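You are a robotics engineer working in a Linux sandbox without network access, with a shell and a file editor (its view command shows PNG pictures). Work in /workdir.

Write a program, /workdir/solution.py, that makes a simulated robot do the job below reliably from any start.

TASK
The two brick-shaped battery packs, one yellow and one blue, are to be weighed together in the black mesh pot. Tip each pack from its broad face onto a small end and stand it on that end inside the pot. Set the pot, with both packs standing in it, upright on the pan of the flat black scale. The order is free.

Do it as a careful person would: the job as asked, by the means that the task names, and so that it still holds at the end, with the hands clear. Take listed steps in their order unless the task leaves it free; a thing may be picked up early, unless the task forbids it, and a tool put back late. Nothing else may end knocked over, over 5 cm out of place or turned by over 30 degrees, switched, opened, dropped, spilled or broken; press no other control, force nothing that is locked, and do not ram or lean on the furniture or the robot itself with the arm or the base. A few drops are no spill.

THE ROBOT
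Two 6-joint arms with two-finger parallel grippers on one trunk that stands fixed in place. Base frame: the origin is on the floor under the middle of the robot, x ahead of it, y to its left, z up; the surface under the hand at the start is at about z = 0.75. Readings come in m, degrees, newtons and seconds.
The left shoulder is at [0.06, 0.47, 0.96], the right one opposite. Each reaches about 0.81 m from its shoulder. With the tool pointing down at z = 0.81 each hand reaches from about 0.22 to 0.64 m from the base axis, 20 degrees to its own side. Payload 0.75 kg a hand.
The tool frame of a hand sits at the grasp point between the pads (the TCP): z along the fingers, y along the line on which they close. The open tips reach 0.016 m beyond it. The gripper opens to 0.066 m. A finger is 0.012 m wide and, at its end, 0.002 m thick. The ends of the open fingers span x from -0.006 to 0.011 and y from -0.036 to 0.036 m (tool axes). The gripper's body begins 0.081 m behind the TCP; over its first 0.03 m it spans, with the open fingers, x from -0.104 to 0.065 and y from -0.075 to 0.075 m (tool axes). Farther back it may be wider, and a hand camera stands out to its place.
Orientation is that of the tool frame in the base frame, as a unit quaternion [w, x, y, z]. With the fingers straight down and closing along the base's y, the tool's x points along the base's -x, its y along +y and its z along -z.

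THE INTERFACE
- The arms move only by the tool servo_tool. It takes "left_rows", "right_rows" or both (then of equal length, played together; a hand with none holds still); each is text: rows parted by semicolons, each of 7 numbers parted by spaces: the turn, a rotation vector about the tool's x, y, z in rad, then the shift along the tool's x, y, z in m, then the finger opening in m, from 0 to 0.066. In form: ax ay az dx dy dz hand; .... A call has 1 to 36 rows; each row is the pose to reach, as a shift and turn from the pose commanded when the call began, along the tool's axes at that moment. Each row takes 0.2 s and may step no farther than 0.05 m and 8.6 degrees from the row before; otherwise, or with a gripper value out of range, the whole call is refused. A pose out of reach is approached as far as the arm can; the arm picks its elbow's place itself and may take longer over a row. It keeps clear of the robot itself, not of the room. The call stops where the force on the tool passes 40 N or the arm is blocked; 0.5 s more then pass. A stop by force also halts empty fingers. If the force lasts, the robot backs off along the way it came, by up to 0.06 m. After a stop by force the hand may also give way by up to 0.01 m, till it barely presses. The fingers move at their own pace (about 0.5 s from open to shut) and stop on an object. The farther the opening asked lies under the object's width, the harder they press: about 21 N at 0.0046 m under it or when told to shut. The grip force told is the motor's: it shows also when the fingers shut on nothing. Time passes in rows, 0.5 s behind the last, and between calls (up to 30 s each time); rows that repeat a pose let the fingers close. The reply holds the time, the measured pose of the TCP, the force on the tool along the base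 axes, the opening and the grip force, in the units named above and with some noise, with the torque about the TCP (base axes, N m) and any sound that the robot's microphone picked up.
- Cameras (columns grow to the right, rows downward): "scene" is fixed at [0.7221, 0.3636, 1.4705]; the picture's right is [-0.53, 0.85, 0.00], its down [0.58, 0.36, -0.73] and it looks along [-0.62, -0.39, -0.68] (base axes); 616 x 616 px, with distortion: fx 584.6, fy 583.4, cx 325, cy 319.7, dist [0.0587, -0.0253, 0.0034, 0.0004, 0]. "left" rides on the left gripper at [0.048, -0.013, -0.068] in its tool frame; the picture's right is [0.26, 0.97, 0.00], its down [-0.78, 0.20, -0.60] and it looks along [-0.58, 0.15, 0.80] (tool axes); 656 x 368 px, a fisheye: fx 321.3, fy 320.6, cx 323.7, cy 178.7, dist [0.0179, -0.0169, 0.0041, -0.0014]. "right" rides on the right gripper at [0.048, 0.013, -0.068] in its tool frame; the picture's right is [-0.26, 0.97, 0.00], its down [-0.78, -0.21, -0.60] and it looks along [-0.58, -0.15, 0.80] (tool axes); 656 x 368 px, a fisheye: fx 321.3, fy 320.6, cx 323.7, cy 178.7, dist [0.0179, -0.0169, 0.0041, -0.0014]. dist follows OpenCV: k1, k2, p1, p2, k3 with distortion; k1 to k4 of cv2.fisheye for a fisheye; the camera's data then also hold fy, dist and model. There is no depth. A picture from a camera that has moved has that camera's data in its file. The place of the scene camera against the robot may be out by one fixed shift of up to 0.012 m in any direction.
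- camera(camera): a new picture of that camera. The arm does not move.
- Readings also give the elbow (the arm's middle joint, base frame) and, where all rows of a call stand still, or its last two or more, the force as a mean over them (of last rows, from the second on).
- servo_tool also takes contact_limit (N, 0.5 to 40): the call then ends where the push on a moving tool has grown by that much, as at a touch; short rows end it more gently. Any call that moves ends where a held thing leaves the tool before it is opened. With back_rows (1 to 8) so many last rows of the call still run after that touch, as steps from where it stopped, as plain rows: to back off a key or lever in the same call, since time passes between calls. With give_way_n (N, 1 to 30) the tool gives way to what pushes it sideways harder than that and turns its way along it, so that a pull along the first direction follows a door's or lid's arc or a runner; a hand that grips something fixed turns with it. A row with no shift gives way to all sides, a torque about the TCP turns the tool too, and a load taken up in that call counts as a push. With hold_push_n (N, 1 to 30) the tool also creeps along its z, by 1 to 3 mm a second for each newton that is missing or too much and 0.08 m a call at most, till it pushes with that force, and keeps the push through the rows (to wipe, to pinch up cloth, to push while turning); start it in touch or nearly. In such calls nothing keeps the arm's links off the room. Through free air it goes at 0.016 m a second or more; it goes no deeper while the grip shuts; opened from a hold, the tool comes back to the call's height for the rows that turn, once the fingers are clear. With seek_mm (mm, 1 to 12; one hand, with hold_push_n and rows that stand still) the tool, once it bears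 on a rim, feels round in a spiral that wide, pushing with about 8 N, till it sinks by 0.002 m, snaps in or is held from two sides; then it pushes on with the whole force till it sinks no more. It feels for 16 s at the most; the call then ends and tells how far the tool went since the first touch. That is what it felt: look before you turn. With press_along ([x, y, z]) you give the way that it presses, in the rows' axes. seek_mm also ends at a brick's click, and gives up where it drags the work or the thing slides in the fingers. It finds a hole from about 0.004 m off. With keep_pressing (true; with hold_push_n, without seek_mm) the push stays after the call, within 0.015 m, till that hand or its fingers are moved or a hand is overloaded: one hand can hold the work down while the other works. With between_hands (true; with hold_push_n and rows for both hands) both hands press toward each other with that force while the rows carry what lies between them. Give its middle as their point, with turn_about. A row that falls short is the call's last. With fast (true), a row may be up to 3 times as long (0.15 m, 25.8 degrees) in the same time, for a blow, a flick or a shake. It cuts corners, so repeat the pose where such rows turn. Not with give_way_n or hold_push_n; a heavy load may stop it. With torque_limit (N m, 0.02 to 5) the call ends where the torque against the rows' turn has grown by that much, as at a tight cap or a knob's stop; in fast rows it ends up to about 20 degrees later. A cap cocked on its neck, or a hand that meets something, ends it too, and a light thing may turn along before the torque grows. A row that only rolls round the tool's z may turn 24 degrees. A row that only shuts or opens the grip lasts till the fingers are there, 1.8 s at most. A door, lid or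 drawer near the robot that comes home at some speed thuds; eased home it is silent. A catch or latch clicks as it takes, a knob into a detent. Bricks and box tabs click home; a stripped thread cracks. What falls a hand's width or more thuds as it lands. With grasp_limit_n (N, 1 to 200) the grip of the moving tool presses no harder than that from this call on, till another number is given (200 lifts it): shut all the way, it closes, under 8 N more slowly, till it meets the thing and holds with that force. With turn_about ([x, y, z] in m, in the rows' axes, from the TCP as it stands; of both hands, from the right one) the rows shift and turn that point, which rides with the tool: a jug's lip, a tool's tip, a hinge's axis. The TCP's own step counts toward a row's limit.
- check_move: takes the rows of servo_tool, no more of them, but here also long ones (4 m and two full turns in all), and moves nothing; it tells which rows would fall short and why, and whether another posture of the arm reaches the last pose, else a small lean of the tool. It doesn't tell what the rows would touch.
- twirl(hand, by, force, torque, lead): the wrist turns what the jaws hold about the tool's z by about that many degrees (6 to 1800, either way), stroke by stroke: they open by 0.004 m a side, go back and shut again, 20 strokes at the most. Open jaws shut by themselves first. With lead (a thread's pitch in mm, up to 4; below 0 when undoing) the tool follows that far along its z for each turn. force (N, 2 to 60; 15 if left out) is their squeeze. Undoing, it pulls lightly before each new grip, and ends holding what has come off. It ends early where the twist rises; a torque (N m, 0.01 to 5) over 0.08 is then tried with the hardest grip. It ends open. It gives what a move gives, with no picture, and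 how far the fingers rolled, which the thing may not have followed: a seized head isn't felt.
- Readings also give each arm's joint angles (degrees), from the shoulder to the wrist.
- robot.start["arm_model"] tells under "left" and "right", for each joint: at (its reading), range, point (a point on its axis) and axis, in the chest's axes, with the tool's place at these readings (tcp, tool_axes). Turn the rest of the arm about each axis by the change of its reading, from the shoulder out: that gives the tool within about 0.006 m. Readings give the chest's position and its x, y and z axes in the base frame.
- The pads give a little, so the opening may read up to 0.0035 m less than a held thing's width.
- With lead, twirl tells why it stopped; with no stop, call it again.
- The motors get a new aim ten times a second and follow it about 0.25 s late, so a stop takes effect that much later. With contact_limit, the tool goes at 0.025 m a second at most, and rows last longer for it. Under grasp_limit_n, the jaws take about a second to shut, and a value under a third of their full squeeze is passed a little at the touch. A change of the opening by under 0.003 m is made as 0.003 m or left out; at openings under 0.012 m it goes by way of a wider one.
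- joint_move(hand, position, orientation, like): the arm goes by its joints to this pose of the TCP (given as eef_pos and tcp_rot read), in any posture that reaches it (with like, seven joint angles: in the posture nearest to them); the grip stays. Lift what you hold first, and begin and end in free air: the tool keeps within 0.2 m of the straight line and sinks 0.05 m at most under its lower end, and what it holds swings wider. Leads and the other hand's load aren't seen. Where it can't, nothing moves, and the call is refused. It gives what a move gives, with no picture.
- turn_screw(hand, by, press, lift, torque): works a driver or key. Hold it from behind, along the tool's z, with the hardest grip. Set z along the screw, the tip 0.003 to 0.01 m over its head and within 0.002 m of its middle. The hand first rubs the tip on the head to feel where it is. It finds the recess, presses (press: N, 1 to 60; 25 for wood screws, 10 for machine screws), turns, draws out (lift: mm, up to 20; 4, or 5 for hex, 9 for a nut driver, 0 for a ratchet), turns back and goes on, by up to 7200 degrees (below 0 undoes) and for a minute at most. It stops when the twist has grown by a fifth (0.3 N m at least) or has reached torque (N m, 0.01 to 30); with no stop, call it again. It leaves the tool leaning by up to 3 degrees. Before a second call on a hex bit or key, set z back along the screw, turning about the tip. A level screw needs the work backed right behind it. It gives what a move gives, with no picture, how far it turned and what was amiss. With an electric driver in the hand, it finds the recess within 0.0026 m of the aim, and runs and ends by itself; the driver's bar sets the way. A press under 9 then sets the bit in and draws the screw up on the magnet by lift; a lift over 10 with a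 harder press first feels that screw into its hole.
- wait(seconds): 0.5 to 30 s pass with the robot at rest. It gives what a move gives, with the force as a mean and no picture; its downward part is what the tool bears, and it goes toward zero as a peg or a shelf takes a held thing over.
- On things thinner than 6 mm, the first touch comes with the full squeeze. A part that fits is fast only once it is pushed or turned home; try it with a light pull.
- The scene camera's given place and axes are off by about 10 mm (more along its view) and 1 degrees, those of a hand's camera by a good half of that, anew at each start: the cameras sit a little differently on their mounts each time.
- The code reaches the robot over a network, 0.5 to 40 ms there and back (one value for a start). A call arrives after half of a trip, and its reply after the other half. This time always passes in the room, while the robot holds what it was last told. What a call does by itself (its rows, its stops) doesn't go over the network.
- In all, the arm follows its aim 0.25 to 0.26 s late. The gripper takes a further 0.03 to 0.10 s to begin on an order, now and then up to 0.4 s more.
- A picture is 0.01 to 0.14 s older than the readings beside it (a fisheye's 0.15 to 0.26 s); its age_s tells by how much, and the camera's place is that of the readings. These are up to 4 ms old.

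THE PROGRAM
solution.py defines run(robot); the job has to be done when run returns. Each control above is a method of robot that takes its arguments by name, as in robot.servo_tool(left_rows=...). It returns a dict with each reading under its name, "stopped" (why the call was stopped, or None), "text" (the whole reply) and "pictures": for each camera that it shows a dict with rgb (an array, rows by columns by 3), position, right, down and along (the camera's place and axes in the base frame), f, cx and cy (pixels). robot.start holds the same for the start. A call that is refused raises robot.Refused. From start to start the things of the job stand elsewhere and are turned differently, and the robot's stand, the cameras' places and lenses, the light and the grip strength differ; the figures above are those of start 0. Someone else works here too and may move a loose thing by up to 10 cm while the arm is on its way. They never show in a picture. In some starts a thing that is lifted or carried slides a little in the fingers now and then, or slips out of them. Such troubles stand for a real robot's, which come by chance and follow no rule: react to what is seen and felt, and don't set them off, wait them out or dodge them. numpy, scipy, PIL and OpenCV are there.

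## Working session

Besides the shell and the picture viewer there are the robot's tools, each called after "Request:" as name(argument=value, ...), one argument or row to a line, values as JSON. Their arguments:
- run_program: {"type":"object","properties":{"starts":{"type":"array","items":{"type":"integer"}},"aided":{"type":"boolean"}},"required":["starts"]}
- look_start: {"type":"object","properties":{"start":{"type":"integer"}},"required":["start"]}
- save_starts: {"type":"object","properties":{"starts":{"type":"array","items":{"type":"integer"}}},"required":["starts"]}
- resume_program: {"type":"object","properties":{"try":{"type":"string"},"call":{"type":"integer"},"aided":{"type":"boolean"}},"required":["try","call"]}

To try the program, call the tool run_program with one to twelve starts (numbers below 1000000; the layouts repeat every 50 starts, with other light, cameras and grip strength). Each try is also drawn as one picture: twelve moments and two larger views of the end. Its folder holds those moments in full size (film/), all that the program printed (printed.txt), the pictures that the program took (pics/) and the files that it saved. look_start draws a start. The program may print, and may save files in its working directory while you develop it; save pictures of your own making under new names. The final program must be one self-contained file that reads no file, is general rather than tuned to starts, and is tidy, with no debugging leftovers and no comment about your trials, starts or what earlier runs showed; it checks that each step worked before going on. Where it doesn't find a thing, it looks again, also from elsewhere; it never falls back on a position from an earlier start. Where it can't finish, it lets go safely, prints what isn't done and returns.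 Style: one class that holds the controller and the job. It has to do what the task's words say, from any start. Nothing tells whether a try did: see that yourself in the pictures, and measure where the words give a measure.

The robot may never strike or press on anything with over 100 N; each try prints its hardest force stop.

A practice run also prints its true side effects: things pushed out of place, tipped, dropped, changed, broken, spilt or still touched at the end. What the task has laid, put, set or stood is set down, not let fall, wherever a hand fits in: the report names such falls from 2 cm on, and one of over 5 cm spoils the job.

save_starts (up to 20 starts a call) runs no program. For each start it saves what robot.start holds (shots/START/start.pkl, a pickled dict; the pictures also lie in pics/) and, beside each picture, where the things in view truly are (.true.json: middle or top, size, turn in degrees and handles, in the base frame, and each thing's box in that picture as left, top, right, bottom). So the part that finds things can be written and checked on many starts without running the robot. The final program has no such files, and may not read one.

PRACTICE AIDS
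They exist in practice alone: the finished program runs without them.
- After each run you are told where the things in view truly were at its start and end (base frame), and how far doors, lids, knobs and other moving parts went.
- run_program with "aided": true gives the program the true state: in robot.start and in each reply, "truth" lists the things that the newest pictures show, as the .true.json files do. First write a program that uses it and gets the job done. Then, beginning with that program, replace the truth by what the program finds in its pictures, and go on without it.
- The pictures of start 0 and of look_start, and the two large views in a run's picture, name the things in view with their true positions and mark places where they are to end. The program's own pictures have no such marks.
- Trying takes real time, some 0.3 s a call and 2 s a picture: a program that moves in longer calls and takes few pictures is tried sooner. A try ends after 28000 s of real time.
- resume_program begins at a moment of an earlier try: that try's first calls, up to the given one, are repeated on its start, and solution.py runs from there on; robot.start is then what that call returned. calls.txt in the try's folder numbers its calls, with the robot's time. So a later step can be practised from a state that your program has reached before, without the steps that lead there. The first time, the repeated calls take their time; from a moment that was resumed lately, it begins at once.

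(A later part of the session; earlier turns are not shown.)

```bash
cd /workdir && sed -n 252,500p solution.py
```

```text
# ---------------------------------------------------------------- cameras

def make_view(hand, arm, picture):
    """A hand camera's picture, with its lens and with the posture that it was taken in."""
    view = SimpleNamespace(
        hand=hand, rgb=picture["rgb"], angles=arm.angles.copy(), opening=arm.width,
        layers=colour_layers(picture["rgb"]), slopes={},
        focal=np.float32([picture["f"], picture["fy"]]), centre=np.float32([picture["cx"], picture["cy"]]),
        bend=np.float32([*picture["dist"][3::-1], 1.0]),
        slack=inverse(forward(arm, arm.angles)[0]) @ frame(arm.shift) @ camera_pose(picture) @ inverse(arm.seat))
    place_view(view, arm)
    view.clear = clear_mask(view)
    return view


def filled_in(layer, burnt):
    """A colour layer in which each patch that glare has burnt out takes on the colour along its fringe."""
    count, patches = cv2.connectedComponents(burnt)
    fringe = cv2.morphologyEx(burnt, cv2.MORPH_GRADIENT, np.ones((3, 3))) > 0
    owners = np.int32(cv2.dilate(np.float32(patches), np.ones((3, 3))))[fringe]
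    tints = np.bincount(owners, layer[fringe], count) / (np.bincount(owners, minlength=count) + 1)
    return np.maximum(layer, np.minimum(2 * tints, 0.2)[patches])


def colour_layers(rgb):
    """Brightness, and how yellow and how blue each pixel is against the picture's overall cast."""
    burnt, rgb = np.uint8(np.sum(rgb > 245, axis=2) > 1), rgb.astype(np.float32)
    cast = np.median(rgb[::8, ::8].reshape(-1, 3), axis=0) + 5
    red, green, blue = cv2.split(cv2.GaussianBlur(rgb, (0, 0), 0.6) * (cast.mean() / cast))
    peak = np.maximum(np.maximum(red, green), blue) + 40
    tints = {"yellow": np.minimum(np.minimum(red, green) - blue, 2 * (green - blue) - 1.1 * (red - blue)),
             "blue": np.minimum(blue - red, 3 * (blue - green))}
    layers = {colour: filled_in(np.clip(tint / peak - 0.04, 0, 0.4), burnt) for colour, tint in tints.items()}
    return {name: np.float16(layer) for name, layer in dict(layers, shade=np.log(rgb.mean(2) / 100 + 0.2)).items()}


def place_view(view, arm):
    """Work out where the tool and the camera truly were, by the arm's calibration."""
    view.tool = forward(arm, view.angles + arm.offsets)[0] @ view.slack
    view.pose = view.tool @ arm.mount


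def to_pixels(view, local):
    """The fisheye's pixels for points in the camera's own frame."""
    across = np.hypot(local[..., 0], local[..., 1]) + 1e-12
    angle = np.arctan2(across, local[..., 2])
    radius = angle * np.polyval(view.bend, np.minimum(angle, 1.5) ** 2)
    return local[..., :2] * (radius / across)[..., None] * view.focal + view.centre


def project(view, points):
    return to_pixels(view, (points - view.pose[:3, 3]) @ view.pose[:3, :3])


def camera_rays(view, pixels):
    flat = (np.asarray(pixels, float) - view.centre) / view.focal
    radius = np.linalg.norm(flat, axis=-1, keepdims=True) + 1e-12
    angle = radius
    for _ in range(6):
        angle = radius / np.polyval(view.bend, angle ** 2)
    return np.concatenate([flat * np.sin(angle) / radius, np.cos(angle)], axis=-1)


def drop_to(view, pixels, height):
    """Where the pixels' rays meet the level plane at that height."""
    rays = camera_rays(view, pixels) @ view.pose[:3, :3].T
    return view.pose[:3, 3] + rays * ((height - view.pose[2, 3]) / np.minimum(rays[..., 2], -0.02))[..., None]


def match_views(views):
    """Pairs of rays (view, view, ray, ray) that look at the same spot of the work top."""
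    sift = cv2.SIFT_create(900, contrastThreshold=0.012)
    found = []
    for view in views:
        keys, codes = sift.detectAndCompute(cv2.cvtColor(view.rgb, cv2.COLOR_RGB2GRAY), None)
        pixels = np.array([key.pt for key in keys]) - 0.25
        spots = drop_to(view, pixels, TABLE + 0.015)
        near = np.linalg.norm(spots - view.pose[:3, 3], axis=1) < 0.7
        found.append((pixels[near], spots[near], np.sqrt(codes / codes.sum(1, keepdims=True))[near]))
    pairs = []
    for i, j in itertools.combinations(range(len(views)), 2):
        (pixels_i, spots_i, codes_i), (pixels_j, spots_j, codes_j) = found[i], found[j]
        if min(len(pixels_i), len(pixels_j)) < 10:
            continue
        unlike = 1 - codes_i @ codes_j.T
        best, two = unlike.argmin(1), np.partition(unlike, 1, axis=1)[:, :2]
        good = (two[:, 0] < 0.55 * two[:, 1]) & (unlike.argmin(0)[best] == np.arange(len(best)))
        good &= np.linalg.norm(spots_i - spots_j[best], axis=1) < 0.09
        good &= np.linalg.norm(pixels_i - pixels_j[best], axis=1) > 5
        if good.sum() >= 6:
            rays = camera_rays(views[i], pixels_i[good][:60]), camera_rays(views[j], pixels_j[best[good]][:60])
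            pairs += [(i, j, a, b) for a, b in zip(*rays)]
    return [np.array(column) for column in zip(*pairs)]


def ray_gaps(views, pairs):
    """By how many pixels the two rays of each pair miss each other."""
    poses = np.array([view.pose for view in views])
    first, second = poses[pairs[0]], poses[pairs[1]]
    a = np.einsum("nij,nj->ni", first[:, :3, :3], pairs[2])
    b = np.einsum("nij,nj->ni", second[:, :3, :3], pairs[3])
    base = second[:, :3, 3] - first[:, :3, 3]
    spread = np.sqrt((np.cross(base, a) ** 2 + np.cross(base, b) ** 2).sum(1))
    return (base * np.cross(a, b)).sum(1) / spread * views[0].focal[0]


# ---------------------------------------------------------------- fitting outlines to edges

def sample(image, pixels):
    flat = pixels.reshape(len(pixels), -1, 2).astype(np.float32)
    values = cv2.remap(image, flat, None, cv2.INTER_LINEAR, borderValue=0)
    return np.float32(values).reshape(pixels.shape[:-1] + image.shape[2:])


def strokes(corners, count=1):
    """A chain of straight lines, each cut into short strokes of three points."""
    corners = np.asarray(corners, float)
    along = np.linspace(0.1, 0.9, 3 * count).reshape(count, 3, 1)
    return np.concatenate([a + (b - a) * along for a, b in zip(corners, corners[1:])])


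def ring(radius, height, count=24):
    angles = np.linspace(0, 2 * np.pi, 3 * count, endpoint=False).reshape(count, 3)
    return np.stack([radius * np.cos(angles), radius * np.sin(angles), np.full_like(angles, height)], -1)


def level_poses(places):
    """Poses from rows of x, y, z and the turn about the vertical."""
    poses = np.tile(np.eye(4), (len(places), 1, 1))
    poses[:, :3, 3] = places[:, :3]
    if places.shape[1] > 3:
        poses[:, :3, :3] = Rotation.from_rotvec(places[:, 3:4] * UP).as_matrix()
    return poses


def edge_steps(view, layer, poses, outline, blur):
    """For each pose and stroke: how much the layer steps up across it, whether it is in sight and how long it looks."""
    local = inverse(view.pose) @ poses
    points = outline.reshape(-1, 3) @ local[:, :3, :3].transpose(0, 2, 1) + local[:, None, :3, 3]
    pixels = to_pixels(view, points.astype(np.float32)).reshape(len(poses), -1, 3, 2)
    width = blur * view.focal[0] / np.linalg.norm(local[0, :3, 3] + outline.mean((0, 1)) @ local[0, :3, :3].T)
    width = 0.8 * 2.0 ** np.clip(np.round(np.log2(width / 0.8)), 0, 4)
    if (layer, width) not in view.slopes:
        smooth = cv2.GaussianBlur(np.float32(view.layers[layer]), (0, 0), width) * (0.31 * np.hypot(width, 1))
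        view.slopes[layer, width] = cv2.merge([cv2.Sobel(smooth, -1, 1, 0), cv2.Sobel(smooth, -1, 0, 1)])
    slope = sample(view.slopes[layer, width], pixels).mean(2)
    along = pixels[:, :, 2] - pixels[:, :, 0]
    length = np.hypot(*along.T).T + 1e-6
    step = (slope[..., 0] * along[..., 1] - slope[..., 1] * along[..., 0]) / length
    return step, sample(view.clear, pixels).min(2), length


def edge_score(views, poses, outlines, blur):
    """The share of the outlines, one for each picture, that lies on edges, whichever side of them is the brighter."""
    total = weight = 0
    for view, outline in zip(views, outlines):
        step, seen, _ = edge_steps(view, "shade", poses, outline, blur)
        total = total + (seen * (np.abs(step) / (np.abs(step) + 0.1) - 0.3)).mean(1)
        weight = weight + seen.mean(1)
    return total / max(np.median(weight), 0.6) + 0.3


def climb(score, guess, spread, count=160):
    """Seek the parameters with the best score, in ever narrower clouds of trials and ever sharper pictures."""
    random = np.random.default_rng(0)
    trials = guess + np.array(spread) * random.uniform(-1, 1, (4 * count, len(guess)))
    coarse = max(spread[:3]) / 5
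    for stage in range(9):
        blur = max(coarse * 0.6 ** stage, 0.0003)
        best = trials[np.argsort(-score(trials, blur))[:count // 10]]
        best = best[(np.abs(best - best[0]) <= spread).all(1)]
        scatter = (best - best.mean(0)) / np.sqrt(len(best))
        trials = best[:4].mean(0) + random.normal(size=(count, len(best))) @ scatter * 1.1
        trials += random.normal(size=trials.shape) * spread * 0.1 * 0.6 ** stage
    found = best[:8].mean(0)
    return found, score(found[None], blur)[0]


# ---------------------------------------------------------------- calibration

def finger_sections(opening):
    """The corners of both fingers, level by level from the tips, in the tool frame."""
    levels = [np.interp(np.linspace(0, 0.092, 24), FINGER[:, 0], column) for column in FINGER.T]
    return np.array([[[(x, side * (opening / 2 + y), TIP - back) for x in (low, high) for y in (inner, outer)]
                      for back, low, high, inner, outer in zip(*levels)] for side in (-1, 1)])


def clear_mask(view):
    """1 where the picture shows the room, 0 where the fingers or the lens's edge hide it."""
    mask = np.zeros(view.rgb.shape[:2], np.uint8)
    cv2.circle(mask, np.int32(view.centre).tolist(), 335, 1, -1)
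    for finger in project(view, carry(view.tool, finger_sections(view.opening))):
        for sections in zip(finger, finger[1:]):
            cv2.fillConvexPoly(mask, cv2.convexHull(np.int32(np.concatenate(sections))), 0)
    return cv2.erode(mask, np.ones((9, 9), np.uint8), borderValue=0)


def find_fingertips(views):
    """The pixels of one hand's fingertip corners, from pictures in which only the room changes."""
    view = copy(views[0])
    shade = np.sort([other.layers["shade"] for other in views], axis=0)[int(0.7 * len(views))]
    view.layers, view.slopes = {"shade": shade}, {}
    fingers = finger_sections(view.opening)
    outline = np.concatenate([strokes([finger[4, 0], finger[0, 0], finger[0, 2], finger[4, 3]][::side], 3)
                              for finger, side in zip(fingers, (1, -1))])

    def score(shifts, blur):
        return np.abs(edge_steps(view, "shade", view.tool @ level_poses(shifts), outline, blur)[0].mean(1))

    shift, _ = climb(score, np.zeros(3), [0.02] * 3, 400)
    return project(view, carry(view.tool, fingers[:, 0] + shift))


def calibrate(arms, views, pairs, fingertips, landmarks, scales):
    """Fit each arm's joint offsets, camera mount and place, so that all pictures tell the same."""
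    spread = np.r_[np.radians([1, 1, 1, 3, 1.5, 4]), [0.008] * 3, [0.5 * DEG] * 3, [0.002] * 3]
    first = {hand: next(view for view in views if view.hand == hand) for hand in HANDS}

    def apply(scaled):
        for hand, values in zip(HANDS, scaled.reshape(2, -1)):
            arm = arms[hand]
            arm.scaled, values = values.copy(), values * spread
            arm.offsets, arm.shift = values[:6], values[12:]
            arm.mount = arm.seat @ frame(values[6:9], turn(values[9:12]))
        for view in views:
            place_view(view, arms[view.hand])

    def misses(scaled, weight):
        apply(scaled)
        tips = [project(first[hand], carry(first[hand].tool, finger_sections(first[hand].opening)[:, 0])) - pixels
                for hand, pixels in fingertips.items()]
        spots = [np.array([drop_to(view, pixel, height) for view, pixel in sightings])
                 for sightings, height in landmarks if sightings]
        scatter = [(spot - spot.mean(0)).ravel() / 0.0004 for spot in spots]
        return np.concatenate([ray_gaps(views, pairs) * weight, np.ravel(tips), *scatter, scaled])

    scaled = np.concatenate([arms[hand].scaled for hand in HANDS])
    for scale in scales:
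        apply(scaled)
        weight = 0.5 / scale / (1 + (0.5 * ray_gaps(views, pairs) / scale) ** 2)
        scaled = least_squares(misses, scaled, args=(weight,), max_nfev=3).x
    apply(scaled)


# ---------------------------------------------------------------- finding the things

def floor_plan(height, cell, end):
```

```bash
cd /workdir && sed -n 500,755p solution.py
```

```text
def floor_plan(height, cell, end):
    """A grid of points over the work top, as far to the sides as the arms reach and ahead up to the given x."""
    x, y = np.meshgrid(np.arange(0.13, end, cell), np.arange(-0.62, 0.62, cell))
    return np.stack([x, y, np.full_like(x, height)], -1).astype(np.float32)


def ground_end(scale):
    """The x up to which the work top is searched and mapped, given the scale's pose."""
    return min(scale[0, 3] + 0.33, 0.78)


def floors(scale, spot):
    """The heights that a thing over a spot may rest at: the work top's, the scale's or, near its edge, both."""
    outside = (np.abs(carry(inverse(scale), spot)) - SCALE / 2)[:2].max()
    return [TABLE] * int(outside > -0.03) + [TABLE + SCALE[2]] * int(outside < 0.03)


def level_edges(views, plan, faint=0.04):
    """The edges that the pictures agree on at one height, as vectors of twice their direction."""
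    total, weight = 0, 0.5
    for view in views:
        local = (plan - np.float32(view.pose[:3, 3])) @ np.float32(view.pose[:3, :3])
        pixels = to_pixels(view, local)
        steep = (view.pose[2, 3] - plan[0, 0, 2]) / np.linalg.norm(local, axis=-1)
        seen = cv2.erode(sample(view.clear, pixels), np.ones((5, 5))) * np.clip(3 * steep - 1, 0, 1)
        shade = cv2.GaussianBlur(sample(np.float32(view.layers["shade"]), pixels), (0, 0), 0.8)
        slope = (cv2.Sobel(shade, -1, 1, 0) + 1j * cv2.Sobel(shade, -1, 0, 1)) ** 2
        total, weight = total + seen * slope / (np.abs(slope) + faint), weight + seen
    return (total / weight).astype(np.complex64)


def outline_votes(edges, outline, cell):
    """How well an outline fits the edges, for each cell that its middle may lie in."""
    half = int(np.abs(outline[..., :2]).max() / cell) + 2
    kernel = np.zeros((2 * half + 1, 2 * half + 1), np.complex64)
    along = (outline[:, 2, :2] - outline[:, 0, :2]) @ [1, 1j]
    columns, rows = np.int32(np.round(outline[..., :2] / cell) + half).T
    np.add.at(kernel, (rows, columns), -(along / np.abs(along)) ** 2 / rows.size)
    return sum(cv2.filter2D(part(edges).copy(), -1, part(kernel).copy(), borderType=cv2.BORDER_CONSTANT)
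               for part in (np.real, np.imag))


def best_views(views, spot, radius, count):
    """The pictures that show a spot best: near, from above and uncovered."""
    def merit(view):
        away = view.pose[:3, 3] - spot
        seen = sample(view.clear, project(view, spot + ring(radius, 0.0, 4))).mean()
        return seen * max(away[2], 0) ** 0.5 / np.linalg.norm(away) ** 1.5
    return [view for view in sorted(views, key=merit, reverse=True)[:count] if merit(view) > 0]


def body_points(name):
    """Points on a thing's surface, in its own frame."""
    if name == "pot":
        return np.concatenate([ring(POT_RADIUS, height, 4) for height in (0.0, POT_HEIGHT)]).reshape(-1, 3)
    if name == "scale":
        return np.array(list(itertools.product((-0.5, 0, 0.5), (-0.5, 0, 0.5), (-1, 0)))) * SCALE
    return np.array(list(itertools.product((-0.5, 0, 0.5), (-0.5, 0.5), (-0.5, 0.5)))) * PACK


def scale_outline():
    """The top's border, the tare button and the display."""
    return np.concatenate([strokes(BOX * [0.108, 0.084, 0], 5), ring(0.009, 0.0, 4) + [-0.086, -0.055, 0],
                           strokes(BOX * [0.0127, 0.031, 0] + [-0.0855, 0, 0], 4)])


def pot_outline():
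    """The inner and outer border of the rim's ring and of the foot's."""
    return np.concatenate([ring(radius, height) for radius, height in POT_RINGS])


def band_outline(eye):
    """The lower border of the rim's band, as seen from a point: outside on the near wall, inside on the far one."""
    inner, outer = (ring(radius, POT_BAND) for radius, _ in POT_RINGS[:2])
    return np.where(((eye - inner) * inner)[:, 1:2, :2].sum(2, keepdims=True) > 0, outer, inner)


def score_of(name, views, poses, blur):
    """How well the pictures show a thing in each of the poses."""
    if name in PACKS:
        return pack_score(views, name, poses, blur)
    if name == "scale":
        return edge_score(views, poses, [scale_outline()] * len(views), blur)
    eyes = [carry(inverse(poses[0]), view.pose[:3, 3]) for view in views]
    return edge_score(views, poses, [np.r_[pot_outline(), band_outline(eye)] for eye in eyes], blur)


def refit(name, views, pose, spread):
    """Shift a thing (along x, y, z) and turn it (about the vertical) till it fits the pictures."""
    rest = frame(rotation=pose[:3, :3])

    def score(places, blur):
        astray = np.maximum(np.abs(places[:, 2] - pose[2, 3]) - spread[2], 0)
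        return score_of(name, views, level_poses(places) @ rest, blur) - 30 * astray

    place, fit = climb(score, np.r_[pose[:3, 3], 0.0][:len(spread)], spread)
    for view in views:
        view.slopes.clear()
    return SimpleNamespace(pose=level_poses(place[None])[0] @ rest, fit=fit, views=views)


def landmark(name, pose, views):
    """The pixels at which each hand's near pictures show a thing on the work top, and its known height."""
    height, sightings = TABLE + {"scale": SCALE[2], "pot": 0.0}.get(name, PACK[2] / 2), []
    for hand in HANDS:
        near = best_views([view for view in views if view.hand == hand
                           and np.linalg.norm(view.pose[:3, 3] - pose[:3, 3]) < 0.33], pose[:3, 3], 0.03, 5)
        seen = near and refit(name, near, pose, [0.006, 0.006, 0.006, 0.05])
        if seen and seen.fit > GOOD_FIT and abs(seen.pose[2, 3] - height) < 0.009:
            sightings += [(view, project(view, seen.pose[:3, 3])) for view in near]
    return sightings, height


def refit_held(name, view, held):
    """How a held thing lies in the fingers, where it may have slid or, unless it hangs straight down, swung."""
    hangs = abs(held[2, 0]) > 0.8
    spread = np.array([0.005, 0.002, 0.005, 0.05, 0.06, 0.01] if name == "pot" else
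                      [0.005, 0.001, 0.005, 0.015, 0.02 if hangs else 0.06, 0.015])

    def poses(slides):
        moves = np.tile(np.eye(4), (len(slides), 1, 1))
        moves[:, :3, :3], moves[:, :3, 3] = Rotation.from_rotvec(slides[:, 3:]).as_matrix(), slides[:, :3]
        return frame(PADS) @ moves @ frame(-PADS) @ held

    def score(slides, blur):
        oddness = np.log1p((slides / spread) ** 2).sum(1)
        return score_of(name, [view], view.tool @ poses(slides), blur) - 0.014 * oddness

    shifts = [np.zeros(3)] + [way * length for way in (UP, -view.tool[2, :3]) for length in (0.006, 0.015)]
    found = []
    for swings in ([0.0], [-0.2, 0.2], [-0.4, 0.4]):
        found += [climb(score, np.r_[shift, 0, angle, 0], spread, 240)
                  for angle in swings for shift in shifts[::2 if angle else 1]]
        slide, fit = max(found, key=lambda entry: entry[1])
        if fit > GOOD_FIT:
            break
    return poses(slide[None])[0], fit


def find_scale(views):
    """The middle of the scale's top, with x pointing away from the display."""
    plan = floor_plan(TABLE + SCALE[2], 0.003, 0.7)
    edges, trials = level_edges(views, plan), []
    for heading in np.arange(0, 360, 3) * DEG:
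        votes = outline_votes(edges, scale_outline() @ turn(UP * heading).T, 0.003)
        trials.append((votes.max(), heading, votes.argmax()))
    _, heading, cell = max(trials)
    guess = frame(plan.reshape(-1, 3)[cell], turn(UP * heading))
    near = best_views(views, guess[:3, 3], 0.07, 6)
    return [refit("scale", near, guess, [0.008, 0.008, 0.008, 0.05])] if near else []


def find_pot(views, scale):
    """The middle of the upright pot's foot, on the work top and on the scale."""
    found = []
    for floor in (TABLE, TABLE + SCALE[2]):
        plan = floor_plan(floor, 0.002, ground_end(scale))
        votes = [outline_votes(level_edges(views, plan + np.float32(UP * part[0, 0, 2])), part, 0.002)
                 for part in np.split(pot_outline(), 2)]
        votes = np.prod([np.maximum(cv2.dilate(part, np.ones((3, 3))), 0) for part in votes], axis=0)
        guess = frame(plan.reshape(-1, 3)[cv2.blur(votes, (3, 3)).argmax()])
        near = best_views(views, guess[:3, 3] + UP * POT_HEIGHT, POT_RADIUS, 4)
        if near and floor in floors(scale, guess[:3, 3]):
            found.append(refit("pot", near, guess, [0.005, 0.005, 0.005]))
    return found


@functools.cache
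def pack_outline():
    """Strokes round a pack's faces and contacts, each with its own face and the face beyond it; the sleeve's first.

    Faces 0 to 3 are the long ones, 4 and 5 the small ends.
    """
    sleeve, caps = [], []
    for face, (way, small) in itertools.product(range(4), ((1, 4), (-1, 5))):
        corners = np.roll([(1, -1), (1, 1), (-1, 1), (-1, -1)], -face, axis=0)[:2][::way]
        side = (face - way) % 4
        end, first, second = way * SLEEVE[0], *corners * SLEEVE[1:]
        tip, start, stop = way * CAPS[0], *corners * CAPS[1:]
        sleeve += [([(end, *first), (-end, *first)], 3, face, side), ([(end, *second), (end, *first)], 2, face, face)]
        caps += [([(sign * end, *start), (sign * tip, *start)], 1, face, side) for sign in (-1, 1)]
        caps += [([(tip, *start), (tip, *stop)], 3, *faces) for faces in ((face, small), (small, face))]
        if face in BROAD_FACES:
            caps.append((BOX * [0.0031, 0.0062, 0] + [way * 0.028, 0, 0] + FACES[face] * PACK / 2, 1, face, face))
    parts = [(stroke, *faces) for corners, count, *faces in sleeve + caps for stroke in strokes(corners, count)]
    return [np.array(column) for column in zip(*parts)]


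def pack_score(views, colour, poses, blur):
    """The share of a pack's visible edges at which the brightness changes or the sleeve's colour ends.

    The sleeve leaves one of the two broad faces black, with two contacts on it; the better of both readings counts.
    """
    outline, own, beyond = pack_outline()
    black, sleeve = np.reshape(BROAD_FACES, (2, 1, 1)), np.arange(len(outline)) < SLEEVE_STROKES
    present = (own != beyond) | ((own == black) != sleeve)
    total = weight = 0
    for view in views:
        eye = np.einsum("nji,nj->ni", poses[:, :3, :3], view.pose[:3, 3] - poses[:, :3, 3])
        distance = np.linalg.norm(eye, axis=1, keepdims=True)
        facing = np.clip(8 * (eye @ FACES.T - np.abs(FACES) @ PACK / 2) / distance, 0, 1)
        crease = facing[:, beyond] * (own != beyond)
        shade, seen, length = edge_steps(view, "shade", poses, outline, blur)
        shown = facing[:, own] * (1 - 0.75 * crease) * length * present
        tint = np.zeros_like(shade)
        tint[:, sleeve] = edge_steps(view, colour, poses, outline[sleeve], blur)[0]
        shade, tint = np.abs(shade) / (np.abs(shade) + 0.12), tint / (np.abs(tint) + 0.06)
        coloured = sleeve * (own != black) * (1 - crease * (beyond != black))
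        match = 0.9 * shade + coloured * (0.6 * tint - 0.4 * shade)
        total = total + (shown * seen * (match - 0.3)).sum(2) / shown.sum(2)
        weight = weight + (shown * seen).sum(2) / shown.sum(2)
    return total.max(0) / max(np.median(weight), 0.6) + 0.3


def colour_spots(views, colour, end):
    """Middles of the largest patches of a colour over the work top, as (picture, pixel)."""
    spots = []
    for view in views:
        mask = np.uint8((view.layers[colour] > 0.1) & (view.clear > 0))
        _, _, stats, middles = cv2.connectedComponentsWithStats(cv2.dilate(mask, np.ones((7, 7))))
        for area, pixel in zip(stats[1:, 4], middles[1:]):
            spot = drop_to(view, pixel, TABLE + 0.02)
            away = np.linalg.norm(spot - view.pose[:3, 3])
            size = area * (away / view.focal[0]) ** 2
            if 0.15 < spot[0] < end - 0.02 and abs(spot[1]) < 0.62 and 0.00025 < size < 0.006 and away < 0.45:
                spots.append((min(size, 0.0018) / away, view, pixel, spot))
    chosen = []
    for _, view, pixel, spot in sorted(spots, key=lambda entry: -entry[0]):
        if all(np.linalg.norm(spot - other) > 0.04 for _, _, other in chosen):
            chosen.append((view, pixel, spot))
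    return [(view, pixel) for view, pixel, _ in chosen[:3]]


def find_pack(views, colour, scale):
    """The poses that a pack may have at each patch of its colour, resting on any of its faces."""
    found = []
    for view, pixel in colour_spots(views, colour, ground_end(scale)):
        others = best_views(views, drop_to(view, pixel, TABLE + 0.02), 0.025, 3)
        near = [view] + [other for other in others if other is not view][:2]
        levels = floors(scale, drop_to(view, pixel, TABLE + 0.04))
        for floor, (axis, rest) in itertools.product(levels, enumerate(RESTS)):
            guess = frame(drop_to(view, pixel, floor + (floor > TABLE) * POT_FLOOR / 2 + PACK[axis] / 2)) @ rest
            found.append(refit(colour, near, guess, [0.014, 0.014, 0.004, np.pi / 2]))
    return found


def upright_axis(pose):
    """Which of a thing's own axes is nearest to the vertical; 0 for a pack that stands on a small end."""
    return np.abs(pose[2, :3]).argmax()


# ---------------------------------------------------------------- grasps and room

def grip_pose(point, heading, pitch):
    """The tool pose that has the middle of the fingertips at a point."""
    return tool_pose(point, heading, pitch) @ frame(-PADS)
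```

```bash
cd /workdir && cp solution.py final_v3.py && ls runs | sed 's/.*start//' | sort -n | uniq | awk '$1>=250' | tr '\n' ' '; ls shots | sort -n | awk '$1>=250' | tr '\n' ' '
```

```text
253 257 264 280 314 364 
```

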